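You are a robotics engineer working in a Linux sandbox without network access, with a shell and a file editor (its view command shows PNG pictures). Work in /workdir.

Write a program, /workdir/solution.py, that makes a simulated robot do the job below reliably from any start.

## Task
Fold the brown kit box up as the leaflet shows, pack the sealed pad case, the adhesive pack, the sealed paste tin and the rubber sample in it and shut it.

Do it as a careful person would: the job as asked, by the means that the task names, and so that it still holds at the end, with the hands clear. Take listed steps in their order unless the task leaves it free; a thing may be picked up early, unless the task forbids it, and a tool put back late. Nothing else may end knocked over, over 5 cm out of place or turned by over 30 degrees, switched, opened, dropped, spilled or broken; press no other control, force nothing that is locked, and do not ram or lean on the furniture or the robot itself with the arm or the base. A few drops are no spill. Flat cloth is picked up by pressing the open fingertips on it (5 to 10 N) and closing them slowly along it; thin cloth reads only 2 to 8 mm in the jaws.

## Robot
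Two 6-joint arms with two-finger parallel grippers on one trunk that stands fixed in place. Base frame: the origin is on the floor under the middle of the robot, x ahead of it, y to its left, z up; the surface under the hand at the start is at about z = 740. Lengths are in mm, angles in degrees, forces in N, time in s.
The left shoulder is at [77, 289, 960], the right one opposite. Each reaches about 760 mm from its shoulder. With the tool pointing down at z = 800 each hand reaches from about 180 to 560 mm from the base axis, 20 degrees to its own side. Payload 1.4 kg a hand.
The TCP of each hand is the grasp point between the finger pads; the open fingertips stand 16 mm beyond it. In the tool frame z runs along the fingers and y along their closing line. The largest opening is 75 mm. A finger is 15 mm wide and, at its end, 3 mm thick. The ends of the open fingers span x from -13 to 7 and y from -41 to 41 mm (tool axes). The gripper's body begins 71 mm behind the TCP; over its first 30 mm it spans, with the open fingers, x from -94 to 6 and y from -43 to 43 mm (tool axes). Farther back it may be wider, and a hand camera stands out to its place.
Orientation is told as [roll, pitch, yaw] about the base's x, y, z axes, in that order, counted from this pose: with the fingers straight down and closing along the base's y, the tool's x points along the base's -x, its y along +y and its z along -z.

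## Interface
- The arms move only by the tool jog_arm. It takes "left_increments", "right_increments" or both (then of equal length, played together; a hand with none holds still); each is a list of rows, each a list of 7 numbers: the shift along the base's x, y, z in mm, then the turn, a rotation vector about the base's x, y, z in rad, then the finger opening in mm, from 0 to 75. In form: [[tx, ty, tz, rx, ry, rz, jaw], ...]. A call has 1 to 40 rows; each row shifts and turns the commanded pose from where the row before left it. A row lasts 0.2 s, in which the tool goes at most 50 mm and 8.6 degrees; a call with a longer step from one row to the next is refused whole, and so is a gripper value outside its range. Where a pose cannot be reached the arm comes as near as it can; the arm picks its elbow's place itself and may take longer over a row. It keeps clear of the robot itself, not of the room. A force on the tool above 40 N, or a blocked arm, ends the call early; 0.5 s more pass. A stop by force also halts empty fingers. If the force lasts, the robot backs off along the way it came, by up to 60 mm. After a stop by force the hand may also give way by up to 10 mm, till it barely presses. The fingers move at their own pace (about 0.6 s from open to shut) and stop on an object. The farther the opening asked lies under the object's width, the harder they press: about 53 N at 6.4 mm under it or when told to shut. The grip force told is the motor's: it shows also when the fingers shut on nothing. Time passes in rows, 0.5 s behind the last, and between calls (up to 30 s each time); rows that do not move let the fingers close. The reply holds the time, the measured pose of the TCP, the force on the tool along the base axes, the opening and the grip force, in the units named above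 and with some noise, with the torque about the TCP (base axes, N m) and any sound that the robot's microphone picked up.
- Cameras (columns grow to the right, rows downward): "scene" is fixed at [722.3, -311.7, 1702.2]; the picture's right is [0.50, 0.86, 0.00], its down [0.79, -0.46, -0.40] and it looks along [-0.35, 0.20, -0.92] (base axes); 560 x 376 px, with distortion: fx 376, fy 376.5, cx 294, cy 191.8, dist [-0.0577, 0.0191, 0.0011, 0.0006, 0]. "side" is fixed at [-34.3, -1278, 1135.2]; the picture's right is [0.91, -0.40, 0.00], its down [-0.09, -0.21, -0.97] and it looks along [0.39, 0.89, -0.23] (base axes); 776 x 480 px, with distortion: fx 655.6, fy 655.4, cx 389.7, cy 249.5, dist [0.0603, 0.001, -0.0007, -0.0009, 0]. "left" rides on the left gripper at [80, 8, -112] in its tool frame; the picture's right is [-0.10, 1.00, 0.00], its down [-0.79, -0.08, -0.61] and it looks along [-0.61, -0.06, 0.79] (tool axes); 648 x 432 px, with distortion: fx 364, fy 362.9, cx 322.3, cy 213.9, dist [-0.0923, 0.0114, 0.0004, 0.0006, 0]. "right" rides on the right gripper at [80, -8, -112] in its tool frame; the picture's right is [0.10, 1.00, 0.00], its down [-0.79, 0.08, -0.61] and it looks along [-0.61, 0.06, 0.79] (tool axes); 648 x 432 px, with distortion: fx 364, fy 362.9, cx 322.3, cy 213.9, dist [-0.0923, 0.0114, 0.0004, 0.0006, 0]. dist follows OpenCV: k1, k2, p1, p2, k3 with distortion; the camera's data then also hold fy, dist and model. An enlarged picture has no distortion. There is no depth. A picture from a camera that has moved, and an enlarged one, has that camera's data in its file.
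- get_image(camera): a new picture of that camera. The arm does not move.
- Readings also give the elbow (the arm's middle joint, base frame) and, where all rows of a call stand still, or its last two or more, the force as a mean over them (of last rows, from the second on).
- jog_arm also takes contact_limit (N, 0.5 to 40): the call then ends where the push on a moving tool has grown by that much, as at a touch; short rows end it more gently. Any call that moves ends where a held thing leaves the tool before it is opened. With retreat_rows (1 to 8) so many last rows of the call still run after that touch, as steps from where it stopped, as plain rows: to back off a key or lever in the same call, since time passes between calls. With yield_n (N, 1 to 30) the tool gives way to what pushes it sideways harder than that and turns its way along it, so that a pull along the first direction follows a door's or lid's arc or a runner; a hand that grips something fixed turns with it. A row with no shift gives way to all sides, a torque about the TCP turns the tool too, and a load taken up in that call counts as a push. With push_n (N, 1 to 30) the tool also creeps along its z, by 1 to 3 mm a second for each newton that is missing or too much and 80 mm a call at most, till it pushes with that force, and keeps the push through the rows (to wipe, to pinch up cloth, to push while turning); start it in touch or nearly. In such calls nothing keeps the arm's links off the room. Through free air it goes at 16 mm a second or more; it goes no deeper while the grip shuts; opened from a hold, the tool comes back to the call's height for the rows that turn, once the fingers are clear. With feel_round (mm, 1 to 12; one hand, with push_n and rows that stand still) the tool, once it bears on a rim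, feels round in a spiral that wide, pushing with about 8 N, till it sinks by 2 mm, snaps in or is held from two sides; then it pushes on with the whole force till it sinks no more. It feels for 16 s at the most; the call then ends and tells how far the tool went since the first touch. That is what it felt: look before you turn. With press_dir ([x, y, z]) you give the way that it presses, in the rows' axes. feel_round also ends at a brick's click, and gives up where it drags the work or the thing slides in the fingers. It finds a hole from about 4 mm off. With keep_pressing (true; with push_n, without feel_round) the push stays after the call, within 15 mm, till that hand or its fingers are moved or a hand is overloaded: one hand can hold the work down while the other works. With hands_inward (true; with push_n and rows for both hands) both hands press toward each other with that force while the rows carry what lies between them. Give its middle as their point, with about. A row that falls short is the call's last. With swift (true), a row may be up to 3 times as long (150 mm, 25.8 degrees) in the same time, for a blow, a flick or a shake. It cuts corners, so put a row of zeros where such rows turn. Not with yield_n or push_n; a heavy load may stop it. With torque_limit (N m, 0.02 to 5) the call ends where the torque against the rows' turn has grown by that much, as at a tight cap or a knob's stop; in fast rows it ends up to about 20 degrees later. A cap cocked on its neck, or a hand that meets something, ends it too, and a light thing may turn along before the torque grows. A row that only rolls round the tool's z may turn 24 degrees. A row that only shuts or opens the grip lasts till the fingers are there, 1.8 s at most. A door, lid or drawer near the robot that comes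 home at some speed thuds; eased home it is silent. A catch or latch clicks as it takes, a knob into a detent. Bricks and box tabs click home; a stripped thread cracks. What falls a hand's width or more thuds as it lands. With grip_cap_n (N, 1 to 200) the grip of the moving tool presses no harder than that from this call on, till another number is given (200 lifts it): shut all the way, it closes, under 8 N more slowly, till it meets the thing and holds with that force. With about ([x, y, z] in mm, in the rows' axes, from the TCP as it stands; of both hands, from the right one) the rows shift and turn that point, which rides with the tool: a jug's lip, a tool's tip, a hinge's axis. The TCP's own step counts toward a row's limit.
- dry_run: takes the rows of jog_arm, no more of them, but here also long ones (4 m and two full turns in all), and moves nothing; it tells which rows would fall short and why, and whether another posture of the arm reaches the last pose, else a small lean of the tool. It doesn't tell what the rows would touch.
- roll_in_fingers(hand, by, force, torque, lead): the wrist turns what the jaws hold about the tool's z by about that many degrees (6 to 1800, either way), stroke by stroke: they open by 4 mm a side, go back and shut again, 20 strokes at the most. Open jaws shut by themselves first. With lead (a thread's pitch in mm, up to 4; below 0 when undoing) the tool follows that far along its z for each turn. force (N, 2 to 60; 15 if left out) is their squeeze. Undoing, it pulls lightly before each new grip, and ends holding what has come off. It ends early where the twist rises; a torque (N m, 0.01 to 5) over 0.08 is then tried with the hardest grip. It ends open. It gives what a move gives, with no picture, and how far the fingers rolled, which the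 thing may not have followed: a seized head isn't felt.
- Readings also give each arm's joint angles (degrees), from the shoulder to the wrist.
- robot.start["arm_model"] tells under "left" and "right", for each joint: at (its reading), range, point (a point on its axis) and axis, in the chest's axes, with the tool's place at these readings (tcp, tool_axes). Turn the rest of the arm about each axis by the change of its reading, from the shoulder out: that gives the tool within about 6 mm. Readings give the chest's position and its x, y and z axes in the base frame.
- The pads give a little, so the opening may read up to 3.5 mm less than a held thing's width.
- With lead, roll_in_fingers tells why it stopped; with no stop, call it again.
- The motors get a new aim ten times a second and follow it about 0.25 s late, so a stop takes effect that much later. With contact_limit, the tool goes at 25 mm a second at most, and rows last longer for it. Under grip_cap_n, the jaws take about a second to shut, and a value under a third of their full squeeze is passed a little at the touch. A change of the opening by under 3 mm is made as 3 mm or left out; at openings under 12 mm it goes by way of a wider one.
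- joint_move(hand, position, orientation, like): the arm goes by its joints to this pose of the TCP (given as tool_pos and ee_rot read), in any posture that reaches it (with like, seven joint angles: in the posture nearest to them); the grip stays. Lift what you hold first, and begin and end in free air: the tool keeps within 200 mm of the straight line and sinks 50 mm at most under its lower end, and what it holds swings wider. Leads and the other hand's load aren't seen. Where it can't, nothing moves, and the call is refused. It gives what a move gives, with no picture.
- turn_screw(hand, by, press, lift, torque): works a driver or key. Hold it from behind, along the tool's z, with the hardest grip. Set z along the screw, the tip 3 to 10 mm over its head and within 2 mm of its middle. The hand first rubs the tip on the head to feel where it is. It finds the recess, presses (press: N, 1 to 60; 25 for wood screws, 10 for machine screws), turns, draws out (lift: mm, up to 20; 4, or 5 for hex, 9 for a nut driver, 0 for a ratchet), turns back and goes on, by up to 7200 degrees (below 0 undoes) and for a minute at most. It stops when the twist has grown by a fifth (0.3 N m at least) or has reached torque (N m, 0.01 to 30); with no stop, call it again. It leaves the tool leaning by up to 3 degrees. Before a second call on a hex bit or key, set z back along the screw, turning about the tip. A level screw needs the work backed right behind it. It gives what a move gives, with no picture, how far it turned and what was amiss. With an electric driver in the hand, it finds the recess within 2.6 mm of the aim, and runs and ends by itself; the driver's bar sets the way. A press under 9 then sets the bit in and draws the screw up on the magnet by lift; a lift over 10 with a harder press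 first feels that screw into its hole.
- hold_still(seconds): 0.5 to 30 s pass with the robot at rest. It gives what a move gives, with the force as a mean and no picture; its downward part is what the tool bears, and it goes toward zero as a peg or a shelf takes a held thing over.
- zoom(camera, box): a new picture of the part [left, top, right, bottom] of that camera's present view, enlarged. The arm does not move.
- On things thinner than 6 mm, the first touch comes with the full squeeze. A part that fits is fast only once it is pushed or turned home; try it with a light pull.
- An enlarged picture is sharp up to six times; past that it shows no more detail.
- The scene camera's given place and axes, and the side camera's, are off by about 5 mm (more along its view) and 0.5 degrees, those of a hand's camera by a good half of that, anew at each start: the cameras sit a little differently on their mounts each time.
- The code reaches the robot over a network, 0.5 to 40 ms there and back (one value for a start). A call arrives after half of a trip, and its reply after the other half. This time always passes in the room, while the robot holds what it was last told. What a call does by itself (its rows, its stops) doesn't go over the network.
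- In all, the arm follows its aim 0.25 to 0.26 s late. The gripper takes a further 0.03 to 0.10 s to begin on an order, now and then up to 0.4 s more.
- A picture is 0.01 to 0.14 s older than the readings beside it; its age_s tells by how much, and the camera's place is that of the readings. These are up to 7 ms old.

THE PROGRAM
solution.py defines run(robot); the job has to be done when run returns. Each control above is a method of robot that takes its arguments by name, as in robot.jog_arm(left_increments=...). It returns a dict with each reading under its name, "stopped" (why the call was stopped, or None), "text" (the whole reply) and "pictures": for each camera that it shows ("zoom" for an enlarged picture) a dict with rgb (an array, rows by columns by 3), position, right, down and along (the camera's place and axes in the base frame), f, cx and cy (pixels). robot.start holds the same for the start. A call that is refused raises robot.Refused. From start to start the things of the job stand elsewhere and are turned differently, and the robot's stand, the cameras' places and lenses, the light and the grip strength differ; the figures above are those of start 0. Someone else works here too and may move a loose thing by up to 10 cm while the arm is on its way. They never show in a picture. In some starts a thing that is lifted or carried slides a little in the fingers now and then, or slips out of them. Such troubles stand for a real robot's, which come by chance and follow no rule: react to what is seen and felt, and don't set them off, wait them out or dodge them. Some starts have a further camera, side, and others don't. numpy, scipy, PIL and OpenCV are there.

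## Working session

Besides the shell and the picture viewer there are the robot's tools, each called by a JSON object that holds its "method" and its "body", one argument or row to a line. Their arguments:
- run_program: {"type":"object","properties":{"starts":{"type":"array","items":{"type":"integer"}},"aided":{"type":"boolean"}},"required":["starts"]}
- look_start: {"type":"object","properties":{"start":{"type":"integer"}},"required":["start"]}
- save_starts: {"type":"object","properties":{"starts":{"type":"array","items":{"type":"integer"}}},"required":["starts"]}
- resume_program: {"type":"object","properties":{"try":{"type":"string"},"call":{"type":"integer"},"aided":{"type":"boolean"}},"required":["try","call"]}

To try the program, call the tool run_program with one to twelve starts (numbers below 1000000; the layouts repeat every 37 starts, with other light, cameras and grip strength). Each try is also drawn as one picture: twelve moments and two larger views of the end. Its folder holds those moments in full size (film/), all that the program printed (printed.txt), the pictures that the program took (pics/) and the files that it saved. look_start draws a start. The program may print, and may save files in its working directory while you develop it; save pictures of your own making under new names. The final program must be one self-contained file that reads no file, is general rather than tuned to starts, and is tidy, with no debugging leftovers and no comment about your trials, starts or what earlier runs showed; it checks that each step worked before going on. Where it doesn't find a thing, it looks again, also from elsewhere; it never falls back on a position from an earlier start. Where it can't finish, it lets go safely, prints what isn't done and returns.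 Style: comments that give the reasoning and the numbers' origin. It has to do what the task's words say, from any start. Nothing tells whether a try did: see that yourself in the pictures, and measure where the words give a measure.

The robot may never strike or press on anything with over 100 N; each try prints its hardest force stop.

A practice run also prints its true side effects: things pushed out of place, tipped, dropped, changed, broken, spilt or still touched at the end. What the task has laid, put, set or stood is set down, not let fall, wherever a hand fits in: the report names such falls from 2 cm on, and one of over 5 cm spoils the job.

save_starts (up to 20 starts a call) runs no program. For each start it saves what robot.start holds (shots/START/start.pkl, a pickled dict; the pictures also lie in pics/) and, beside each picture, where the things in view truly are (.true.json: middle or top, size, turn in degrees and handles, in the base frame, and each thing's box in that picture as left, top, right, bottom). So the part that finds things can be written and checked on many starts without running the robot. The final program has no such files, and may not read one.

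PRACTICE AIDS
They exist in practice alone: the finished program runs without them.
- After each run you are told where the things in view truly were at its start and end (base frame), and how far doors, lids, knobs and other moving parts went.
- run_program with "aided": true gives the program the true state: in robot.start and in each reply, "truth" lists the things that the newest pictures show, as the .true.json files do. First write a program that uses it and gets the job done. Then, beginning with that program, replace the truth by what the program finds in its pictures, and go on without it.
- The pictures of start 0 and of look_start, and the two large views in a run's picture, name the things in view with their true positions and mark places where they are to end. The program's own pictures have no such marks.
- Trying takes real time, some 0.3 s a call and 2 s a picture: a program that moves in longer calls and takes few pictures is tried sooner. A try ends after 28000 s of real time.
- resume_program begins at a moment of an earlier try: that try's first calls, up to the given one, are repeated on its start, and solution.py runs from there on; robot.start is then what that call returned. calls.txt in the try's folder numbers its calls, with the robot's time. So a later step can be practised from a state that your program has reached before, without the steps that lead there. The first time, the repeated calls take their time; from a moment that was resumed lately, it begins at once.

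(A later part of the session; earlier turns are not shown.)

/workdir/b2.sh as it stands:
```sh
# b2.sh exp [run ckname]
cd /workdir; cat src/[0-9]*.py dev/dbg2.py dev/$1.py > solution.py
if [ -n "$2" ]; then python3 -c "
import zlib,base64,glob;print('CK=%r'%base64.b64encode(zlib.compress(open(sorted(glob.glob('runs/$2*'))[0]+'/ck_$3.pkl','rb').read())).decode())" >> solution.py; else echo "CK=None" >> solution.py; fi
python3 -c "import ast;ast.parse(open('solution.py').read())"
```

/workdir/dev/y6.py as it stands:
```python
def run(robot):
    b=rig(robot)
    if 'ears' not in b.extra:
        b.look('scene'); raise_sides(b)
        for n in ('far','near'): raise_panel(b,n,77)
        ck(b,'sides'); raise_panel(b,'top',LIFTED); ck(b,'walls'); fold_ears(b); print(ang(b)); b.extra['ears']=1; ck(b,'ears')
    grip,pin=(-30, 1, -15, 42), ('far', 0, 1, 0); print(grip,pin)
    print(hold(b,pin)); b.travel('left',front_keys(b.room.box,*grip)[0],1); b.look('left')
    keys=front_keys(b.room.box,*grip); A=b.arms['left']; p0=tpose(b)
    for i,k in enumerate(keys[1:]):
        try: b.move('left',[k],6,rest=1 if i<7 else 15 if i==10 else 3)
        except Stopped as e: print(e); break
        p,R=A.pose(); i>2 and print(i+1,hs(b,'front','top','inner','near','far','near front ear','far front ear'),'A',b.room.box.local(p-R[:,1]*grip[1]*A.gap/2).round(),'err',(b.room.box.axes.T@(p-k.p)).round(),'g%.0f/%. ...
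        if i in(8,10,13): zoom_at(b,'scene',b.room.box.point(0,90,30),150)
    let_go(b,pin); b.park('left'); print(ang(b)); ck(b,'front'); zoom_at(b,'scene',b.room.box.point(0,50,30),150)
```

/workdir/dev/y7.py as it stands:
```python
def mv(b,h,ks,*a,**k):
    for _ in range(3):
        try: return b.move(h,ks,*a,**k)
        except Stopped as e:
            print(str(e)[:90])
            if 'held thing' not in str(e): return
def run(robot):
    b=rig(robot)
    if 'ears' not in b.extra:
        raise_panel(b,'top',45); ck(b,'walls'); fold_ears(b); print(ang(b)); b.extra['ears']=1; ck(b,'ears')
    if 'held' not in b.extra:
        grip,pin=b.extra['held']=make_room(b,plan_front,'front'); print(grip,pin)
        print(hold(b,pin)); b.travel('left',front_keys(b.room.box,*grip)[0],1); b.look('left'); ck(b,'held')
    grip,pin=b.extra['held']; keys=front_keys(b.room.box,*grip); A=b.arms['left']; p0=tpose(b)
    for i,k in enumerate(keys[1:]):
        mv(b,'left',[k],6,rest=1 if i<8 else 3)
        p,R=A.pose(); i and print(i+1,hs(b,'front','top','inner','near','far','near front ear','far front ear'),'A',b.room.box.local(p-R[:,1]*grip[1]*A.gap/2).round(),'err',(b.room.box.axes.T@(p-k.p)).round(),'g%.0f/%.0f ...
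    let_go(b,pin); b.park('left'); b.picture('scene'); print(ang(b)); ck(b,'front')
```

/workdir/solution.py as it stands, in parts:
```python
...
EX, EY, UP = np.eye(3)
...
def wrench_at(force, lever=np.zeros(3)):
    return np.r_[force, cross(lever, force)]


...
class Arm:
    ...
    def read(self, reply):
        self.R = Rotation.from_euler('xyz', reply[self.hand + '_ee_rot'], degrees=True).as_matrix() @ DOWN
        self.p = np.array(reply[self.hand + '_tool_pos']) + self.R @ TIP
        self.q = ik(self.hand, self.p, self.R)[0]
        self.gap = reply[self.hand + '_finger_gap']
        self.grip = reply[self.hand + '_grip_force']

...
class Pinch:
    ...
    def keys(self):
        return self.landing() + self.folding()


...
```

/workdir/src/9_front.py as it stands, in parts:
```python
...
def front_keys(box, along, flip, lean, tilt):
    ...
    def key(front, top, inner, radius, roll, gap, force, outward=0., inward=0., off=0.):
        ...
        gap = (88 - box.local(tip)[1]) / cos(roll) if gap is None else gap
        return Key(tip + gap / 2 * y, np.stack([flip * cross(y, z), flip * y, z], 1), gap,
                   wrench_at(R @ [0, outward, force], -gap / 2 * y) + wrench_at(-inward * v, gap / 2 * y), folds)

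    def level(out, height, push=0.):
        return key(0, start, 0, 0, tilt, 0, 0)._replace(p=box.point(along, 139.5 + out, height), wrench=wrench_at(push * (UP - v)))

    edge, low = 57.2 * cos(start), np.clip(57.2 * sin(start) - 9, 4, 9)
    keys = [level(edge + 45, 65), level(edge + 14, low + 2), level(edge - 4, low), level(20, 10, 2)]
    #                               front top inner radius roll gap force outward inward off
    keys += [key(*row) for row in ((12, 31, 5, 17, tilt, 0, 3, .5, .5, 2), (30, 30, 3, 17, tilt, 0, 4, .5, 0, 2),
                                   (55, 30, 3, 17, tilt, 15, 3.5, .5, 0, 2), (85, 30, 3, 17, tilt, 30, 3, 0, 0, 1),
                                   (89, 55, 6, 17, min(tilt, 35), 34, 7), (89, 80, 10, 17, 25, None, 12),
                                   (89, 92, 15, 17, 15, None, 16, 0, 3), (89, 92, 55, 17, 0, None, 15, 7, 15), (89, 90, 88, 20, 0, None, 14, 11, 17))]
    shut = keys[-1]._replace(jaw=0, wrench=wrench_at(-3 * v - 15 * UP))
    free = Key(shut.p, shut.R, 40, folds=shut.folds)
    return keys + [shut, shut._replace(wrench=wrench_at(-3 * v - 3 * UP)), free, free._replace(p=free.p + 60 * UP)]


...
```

{"method": "resume_program", "body": {
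  "try": "069_start33",
  "call": 232,
  "aided": true
}}

```text
start 33: the program ran to its end; ended at 444 s after 13 calls; force stops 0; side effects: none; picture: runs/074_start33/film.png
truly, at the start (base frame, mm): brown kit box middle [395.0, -208.0, 741.0], turned 160.0 degrees; sealed pad case middle [507.0, 35.0, 749.0], turned 76.0 degrees; brown kit box inside top [395.0, -210.0, 743.0], turned 160.0 degrees; adhesive pack middle [636.0, 83.0, 750.0], turned -141.0 degrees; sealed paste tin middle [348.0, 70.0, 749.0], turned -6.0 degrees; rubber sample middle [280.0, 130.0, 749.0], turned 110.0 degrees; brown kit box right side middle [284.0, -168.0, 741.0], turned to -0.0 degrees (shut 90.0, open 0.0); brown kit box front wall middle [434.0, -102.0, 741.0], turned to -0.0 degrees (shut 90.0, open 0.0); brown kit box right front ear middle [323.0, -62.0, 741.0], turned to -0.0 degrees (shut 90.0, open 0.0); brown kit box wall top middle [445.0, -74.0, 741.0], turned to -0.0 degrees (shut 90.0, open 0.0); brown kit box back wall middle [357.0, -315.0, 741.0], turned to -0.0 degrees (shut 90.0, open 0.0); brown kit box inner wall middle [455.0, -46.0, 741.0], turned to -0.0 degrees (shut 90.0, open 0.0); brown kit box right back ear middle [246.0, -273.0, 741.0], turned to 0.0 degrees (shut 90.0, open 0.0); brown kit box left side middle [506.0, -249.0, 741.0], turned to 0.0 degrees (shut 90.0, open 0.0); brown kit box left front ear middle [545.0, -143.0, 741.0], turned to -0.0 degrees (shut 90.0, open 0.0); brown kit box left back ear middle [468.0, -354.0, 741.0], turned to 0.0 degrees (shut 90.0, open 0.0)
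truly, at the end (base frame, mm): brown kit box middle [351.0, -167.0, 741.0], turned 170.0 degrees; sealed pad case middle [507.0, 35.0, 749.0], turned 76.0 degrees; brown kit box inside top [351.0, -169.0, 743.0], turned 170.0 degrees; adhesive pack middle [636.0, 83.0, 750.0], turned -141.0 degrees; sealed paste tin middle [348.0, 70.0, 749.0], turned -6.0 degrees; rubber sample middle [280.0, 130.0, 749.0], turned 110.0 degrees; brown kit box inner wall middle [367.0, -74.0, 799.0], turned to 72.4 degrees (shut 90.0, open 0.0); brown kit box wall top middle [372.0, -50.0, 787.0], turned to 35.7 degrees (shut 90.0, open 0.0); brown kit box right front ear middle [300.0, -71.0, 772.0], turned to 84.5 degrees (shut 90.0, open 0.0); brown kit box front wall middle [369.0, -66.0, 763.0], turned to 52.1 degrees (shut 90.0, open 0.0); brown kit box left front ear middle [431.0, -93.0, 772.0], turned to 81.6 degrees (shut 90.0, open 0.0); brown kit box right side middle [257.0, -151.0, 768.0], turned to 80.6 degrees (shut 90.0, open 0.0); brown kit box left side middle [445.0, -184.0, 768.0], turned to 82.2 degrees (shut 90.0, open 0.0); brown kit box right back ear middle [268.0, -246.0, 772.0], turned to 72.9 degrees (shut 90.0, open 0.0); brown kit box lid middle [312.0, -385.0, 742.0], turned to -0.0 degrees (shut 90.0, open 0.0); brown kit box left back ear middle [401.0, -266.0, 772.0], turned to 79.8 degrees (shut 90.0, open 0.0)
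truly, parts that move: brown kit box right side turns from 90 (shut) to 0 (open) degrees: -0 at the start, -0 to 88.1 on the way, 80.6 at the end; brown kit box front wall turns from 90 (shut) to 0 (open) degrees: -0 at the start, -0 to 90.5 on the way, 52.1 at the end; brown kit box right front ear turns from 90 (shut) to 0 (open) degrees: -0 at the start, -0 to 90 on the way, 84.5 at the end; brown kit box wall top turns from 90 (shut) to 0 (open) degrees: -0 at the start, -0 to 63.4 on the way, 35.7 at the end; brown kit box back wall turns from 90 (shut) to 0 (open) degrees: -0 at the start, -1.8 to -0 on the way, 0 at the end; brown kit box inner wall turns from 90 (shut) to 0 (open) degrees: -0 at the start, -0 to 121.9 on the way, 72.4 at the end; brown kit box right back ear turns from 90 (shut) to 0 (open) degrees: 0 at the start, 0 to 72.9 on the way, 72.9 at the end; brown kit box left side turns from 90 (shut) to 0 (open) degrees: 0 at the start, 0 to 88.1 on the way, 82.2 at the end
a 90,60,119,88,88 [-25.  83.  40.] err [ 5. -0.  0.] roll -0 g8.0/53 [-1. -4.  0.] 742.0
b 90,60,119,88,88 [-28.  73.  40.] err [  2. -10.   1.] roll -2 g8.0/54 [-8. 46. -1.] 744.0
3 90,60,119,88,88 [-30.  78.  39.] err [-0. -6. -0.] roll 2 g8.0/53 [-7. 50. -1.] 741.0
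7 90,62,118,88,88 [-30.  78.  38.] err [-0. -6. -1.] roll 6 g8.8/53 [-7. 50. -1.] 741.0
12 90,63,117,88,88 [-30.  79.  38.] err [-0. -6. -0.] roll 11 g10.0/53 [-7. 50. -1.] 741.0
17 90,63,116,88,88 [-30.  79.  38.] err [ 0. -7. -0.] roll 15 g11.2/53 [-7. 50. -1.] 741.0
22 90,63,116,88,88 [-30.  79.  37.] err [ 0. -7.  0.] roll 20 g12.4/53 [-7. 50. -1.] 741.0
8 90,58,121,88,88 [-32.  80.  40.] err [-2. -4.  1.] roll 8 g9.2/54 [-9. 52. -1.] 741.0
0 90,57,122,88,88 [-31.  80.  40.] err [-1. -3.  0.] roll -0 g8.0/53 [-9. 53. -1.] 743.0
open 86,43,91,87,87 [-31.  78.  40.] err [-1. -5.  1.] roll -1 g34.8/0 [-10.  56.  -2.] 741.0
front=52 top=36 inner=72 near=81 nfe=84 nbe=73 far=82 ffe=82 fbe=80
CK front 245
```

```bash
cd /workdir; python3 - <<'E'
from dev.ed import *
sub('src/9_front.py',"level(20, 10, 2)","level(14, 9, 2)")
cut('src/9_front.py',"    keys += [key(*row)","    free =","""    keys += [key(*row) for row in ((12, 30, 4, 10, tilt, 0, 3.2, .5, .5, 2), (30, 28, 2, 10, tilt, 0, 4.5, .5, 0, 2),
                                   (55, 28, 2, 10, tilt, 0, 4, .3, 0, 2), (85, 28, 2, 10, tilt, 15, 3.5, 0, 0, 1),
                                   (87, 55, 6, 10, 30, 30, 11, -2.5), (87, 80, 10, 10, 25, 34, 17, -2), (87, 94, 13, 10, 22, 34, 21),
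                                   (89, 75, 6, 12, 25, 34, 6), (89, 70, 6, 30, 25, None, 4, 2, 2), (89, 85, 22, 30, 12, None, 9),
                                   (89, 85, 55, 30, 0, None, 7, 3, 7), (89, 85, 80, 30, 0, None, 7, 4, 9), (89, 88, 92, 30, 0, None, 7, 4, 9))]
    shut = keys[-1]._replace(jaw=6, wrench=wrench_at(-1 * v - 10 * UP))
""")
sub('src/9_front.py',"[shut, shut._replace(wrench=wrench_at(-3 * v - 3 * UP)), free,","[shut, free,")
sub('dev/y7.py',"rest=1 if i<8 else 3","rest=25 if i==9 else 1 if i<8 else 3")
cut('dev/y7.py',"    if 'ears' not in","keys=front_keys","    grip,pin=(-30, 1, -15, 42), ('far', 0, 1, 0); ")
sub('dev/y7.py',"i and print","i>3 and print")
E
sh b2.sh y7 066 held; python3 -c "import ast;ast.parse(open('solution.py').read())"
```

```text
(no output)
```

{"method": "resume_program", "body": {
  "try": "066_start33",
  "call": 222,
  "aided": true
}}

```text
start 33: the program ran to its end; ended at 443 s after 25 calls; force stops 0; side effects: none; picture: runs/075_start33/film.png
truly, at the start (base frame, mm): brown kit box middle [395.0, -208.0, 741.0], turned 160.0 degrees; sealed pad case middle [507.0, 35.0, 749.0], turned 76.0 degrees; brown kit box inside top [395.0, -210.0, 743.0], turned 160.0 degrees; adhesive pack middle [636.0, 83.0, 750.0], turned -141.0 degrees; sealed paste tin middle [348.0, 70.0, 749.0], turned -6.0 degrees; rubber sample middle [280.0, 130.0, 749.0], turned 110.0 degrees; brown kit box right side middle [284.0, -168.0, 741.0], turned to -0.0 degrees (shut 90.0, open 0.0); brown kit box front wall middle [434.0, -102.0, 741.0], turned to -0.0 degrees (shut 90.0, open 0.0); brown kit box right front ear middle [323.0, -62.0, 741.0], turned to -0.0 degrees (shut 90.0, open 0.0);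 brown kit box wall top middle [445.0, -74.0, 741.0], turned to -0.0 degrees (shut 90.0, open 0.0); brown kit box back wall middle [357.0, -315.0, 741.0], turned to -0.0 degrees (shut 90.0, open 0.0); brown kit box inner wall middle [455.0, -46.0, 741.0], turned to -0.0 degrees (shut 90.0, open 0.0); brown kit box right back ear middle [246.0, -273.0, 741.0], turned to 0.0 degrees (shut 90.0, open 0.0); brown kit box left side middle [506.0, -249.0, 741.0], turned to 0.0 degrees (shut 90.0, open 0.0); brown kit box left front ear middle [545.0, -143.0, 741.0], turned to -0.0 degrees (shut 90.0, open 0.0); brown kit box left back ear middle [468.0, -354.0, 741.0], turned to 0.0 degrees (shut 90.0, open 0.0)
truly, at the end (base frame, mm): brown kit box middle [386.0, -193.0, 741.0], turned 172.0 degrees; sealed pad case middle [507.0, 35.0, 749.0], turned 76.0 degrees; brown kit box inside top [386.0, -194.0, 743.0], turned 172.0 degrees; adhesive pack middle [636.0, 83.0, 750.0], turned -141.0 degrees; sealed paste tin middle [348.0, 70.0, 749.0], turned -6.0 degrees; rubber sample middle [280.0, 130.0, 749.0], turned 110.0 degrees; brown kit box left side middle [480.0, -206.0, 768.0], turned to 82.2 degrees (shut 90.0, open 0.0); brown kit box left front ear middle [465.0, -116.0, 772.0], turned to 81.6 degrees (shut 90.0, open 0.0); brown kit box left back ear middle [439.0, -290.0, 772.0], turned to 79.8 degrees (shut 90.0, open 0.0); brown kit box inner wall middle [400.0, -99.0, 798.0], turned to 61.8 degrees (shut 90.0, open 0.0); brown kit box wall top middle [404.0, -74.0, 786.0], turned to 48.1 degrees (shut 90.0, open 0.0); brown kit box front wall middle [401.0, -90.0, 762.0], turned to 50.7 degrees (shut 90.0, open 0.0); box leaflet middle [697.0, -220.0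, 873.0], turned -90.0 degrees; brown kit box back wall middle [370.0, -305.0, 742.0], turned to 0.1 degrees (shut 90.0, open 0.0); brown kit box right front ear middle [333.0, -97.0, 772.0], turned to 83.1 degrees (shut 90.0, open 0.0); brown kit box right back ear middle [306.0, -274.0, 772.0], turned to 72.9 degrees (shut 90.0, open 0.0)
truly, parts that move: brown kit box right side turns from 90 (shut) to 0 (open) degrees: -0 at the start, -0 to 88.3 on the way, 80.8 at the end; brown kit box front wall turns from 90 (shut) to 0 (open) degrees: -0 at the start, -0 to 90.7 on the way, 50.7 at the end; brown kit box right front ear turns from 90 (shut) to 0 (open) degrees: -0 at the start, -0 to 104.5 on the way, 83.1 at the end; brown kit box wall top turns from 90 (shut) to 0 (open) degrees: -0 at the start, -0 to 83.2 on the way, 48.1 at the end; brown kit box back wall turns from 90 (shut) to 0 (open) degrees: -0 at the start, -0 to 1.2 on the way, 0.1 at the end; brown kit box inner wall turns from 90 (shut) to 0 (open) degrees: -0 at the start, -0 to 110 on the way, 61.8 at the end; brown kit box right back ear turns from 90 (shut) to 0 (open) degrees: 0 at the start, 0 to 72.9 on the way, 72.9 at the end; brown kit box left side turns from 90 (shut) to 0 (open) degrees: 0 at the start, 0 to 88.3 on the way, 82.2 at the end
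5 25,33,5,80,86,80,76 A [-31. 141.  38.] err [-1. -3. -3.] g0/40 [-2. -4.  1.]
6 56,27,4,80,87,81,86 A [-31. 115.  64.] err [-1. -8.  2.] g0/41 [-3. -5.  1.]
7 84,26,3,78,87,88,89 A [-32.  81.  72.] err [-2. -5.  2.] g15/0 [-3. -5.  1.]
8 91,40,9,78,87,97,91 A [-32.  70.  66.] err [-2. -7.  0.] g30/1 [-3. -5.  1.]
9 90,70,11,84,87,104,93 A [-33.  68.  55.] err [-3. -4. -3.] g34/4 [-3. -5.  1.]
left hand: stopped in row 27 (left hand): the arm was blocked; the commanded pose is now t
10 87,83,7,87,88,97,90 A [-30.  70.  55.] err [-0. -3.  2.] g34/1 [-3. -5.  1.]
11 87,78,6,86,87,94,91 A [-30.  69.  58.] err [-1. -1. -2.] g34/2 [-3. -5.  1.]
12 91,74,6,87,87,97,96 A [-35.  48.  62.] err [-5. -5. -5.] g40/0 [-3. -6.  2.]
13 88,76,82,88,88,89,89 A [-38.  63.  22.] err [ -8.  12. -25.] g37/2 [-2. -3.  1.]
14 88,76,83,88,88,90,90 A [-40.  57.   9.] err [-11.  -3. -24.] g28/2 [-1. -3.  1.]
15 89,76,95,88,88,90,90 A [-40.  65.   8.] err [-10.  -6. -19.] g18/6 [ 0. -4.  2.]
left hand: stopped in row 3 (left hand): the held thing left the tool; the commanded pose 
16 90,70,110,88,88,90,90 A [-37.  74.  10.] err [ -7.  -5. -15.] g9/9 [ 1. -4.  1.]
17 90,70,110,88,88,90,90 A [-37.  75.  10.] err [ -7.  -4. -15.] g9/24 [ 1. -3.  1.]
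18 88,65,87,88,88,89,89 A [-32.  59.  24.] err [-2. -4. -1.] g40/1 [ 2. -2.  0.]
19 52,48,62,81,87,83,85 A [-31.  64.  81.] err [-1.  1. -4.] g40/0 [ 2. -3.  0.]
front=51 top=48 inner=62 near=81 nfe=83 nbe=73 far=82 ffe=82 fbe=80
CK front 247
```

```bash
cd /workdir; ls; ls src dev; wc -l src/*
```

```text
run067: LATCHED (stays 90/69/111 with no hands) with deep wedge r=17, 16N push -> hand drops to z~4, then jaws to 11
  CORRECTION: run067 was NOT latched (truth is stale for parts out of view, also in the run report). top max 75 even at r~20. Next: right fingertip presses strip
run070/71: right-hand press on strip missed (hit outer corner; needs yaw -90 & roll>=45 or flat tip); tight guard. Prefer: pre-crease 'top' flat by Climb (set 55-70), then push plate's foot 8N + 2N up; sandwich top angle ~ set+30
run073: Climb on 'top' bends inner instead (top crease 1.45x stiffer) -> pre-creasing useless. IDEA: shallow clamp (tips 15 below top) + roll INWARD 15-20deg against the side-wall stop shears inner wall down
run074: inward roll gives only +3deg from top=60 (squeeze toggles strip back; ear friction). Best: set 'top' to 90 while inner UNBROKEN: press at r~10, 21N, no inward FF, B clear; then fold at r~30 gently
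b2.sh
build.sh
dev
old
pics
runs
shots
solution.py
src
start0
dev:
bench.pkl
cal1.py
cal2.py
cal3.py
ctl.py
dbg.py
dbg2.py
dry.py
e1.py
e10.py
e11.py
e12.py
e2.py
e3.py
e4.py
e5.py
e6.py
e7.py
e8.py
e9.py
ed.py
est.py
front_wedge.py
furn.py
g1.py
g2.py
g3.py
g4.py
h1.py
h2.py
kin.py
lib0.py
mont.py
off.py
ortho.py
tl.py
vis.py
x1.py
x10.py
x11.py
x12.py
x13.py
x2.py
x3.py
x4.py
x5.py
x6.py
x7.py
x8.py
x9.py
y1.py
y2.py
y3.py
y4.py
y5.py
y6.py
y7.py
y8.py

src:
1_kin.py
2_box.py
3_plan.py
4a_see.py
4b_things.py
5_ctl.py
6_job.py
7_pinch.py
8_ears.py
9_front.py
  172 src/1_kin.py
   99 src/2_box.py
  162 src/3_plan.py
  268 src/4a_see.py
   95 src/4b_things.py
  227 src/5_ctl.py
   76 src/6_job.py
  289 src/7_pinch.py
   69 src/8_ears.py
   89 src/9_front.py
 1546 total
```

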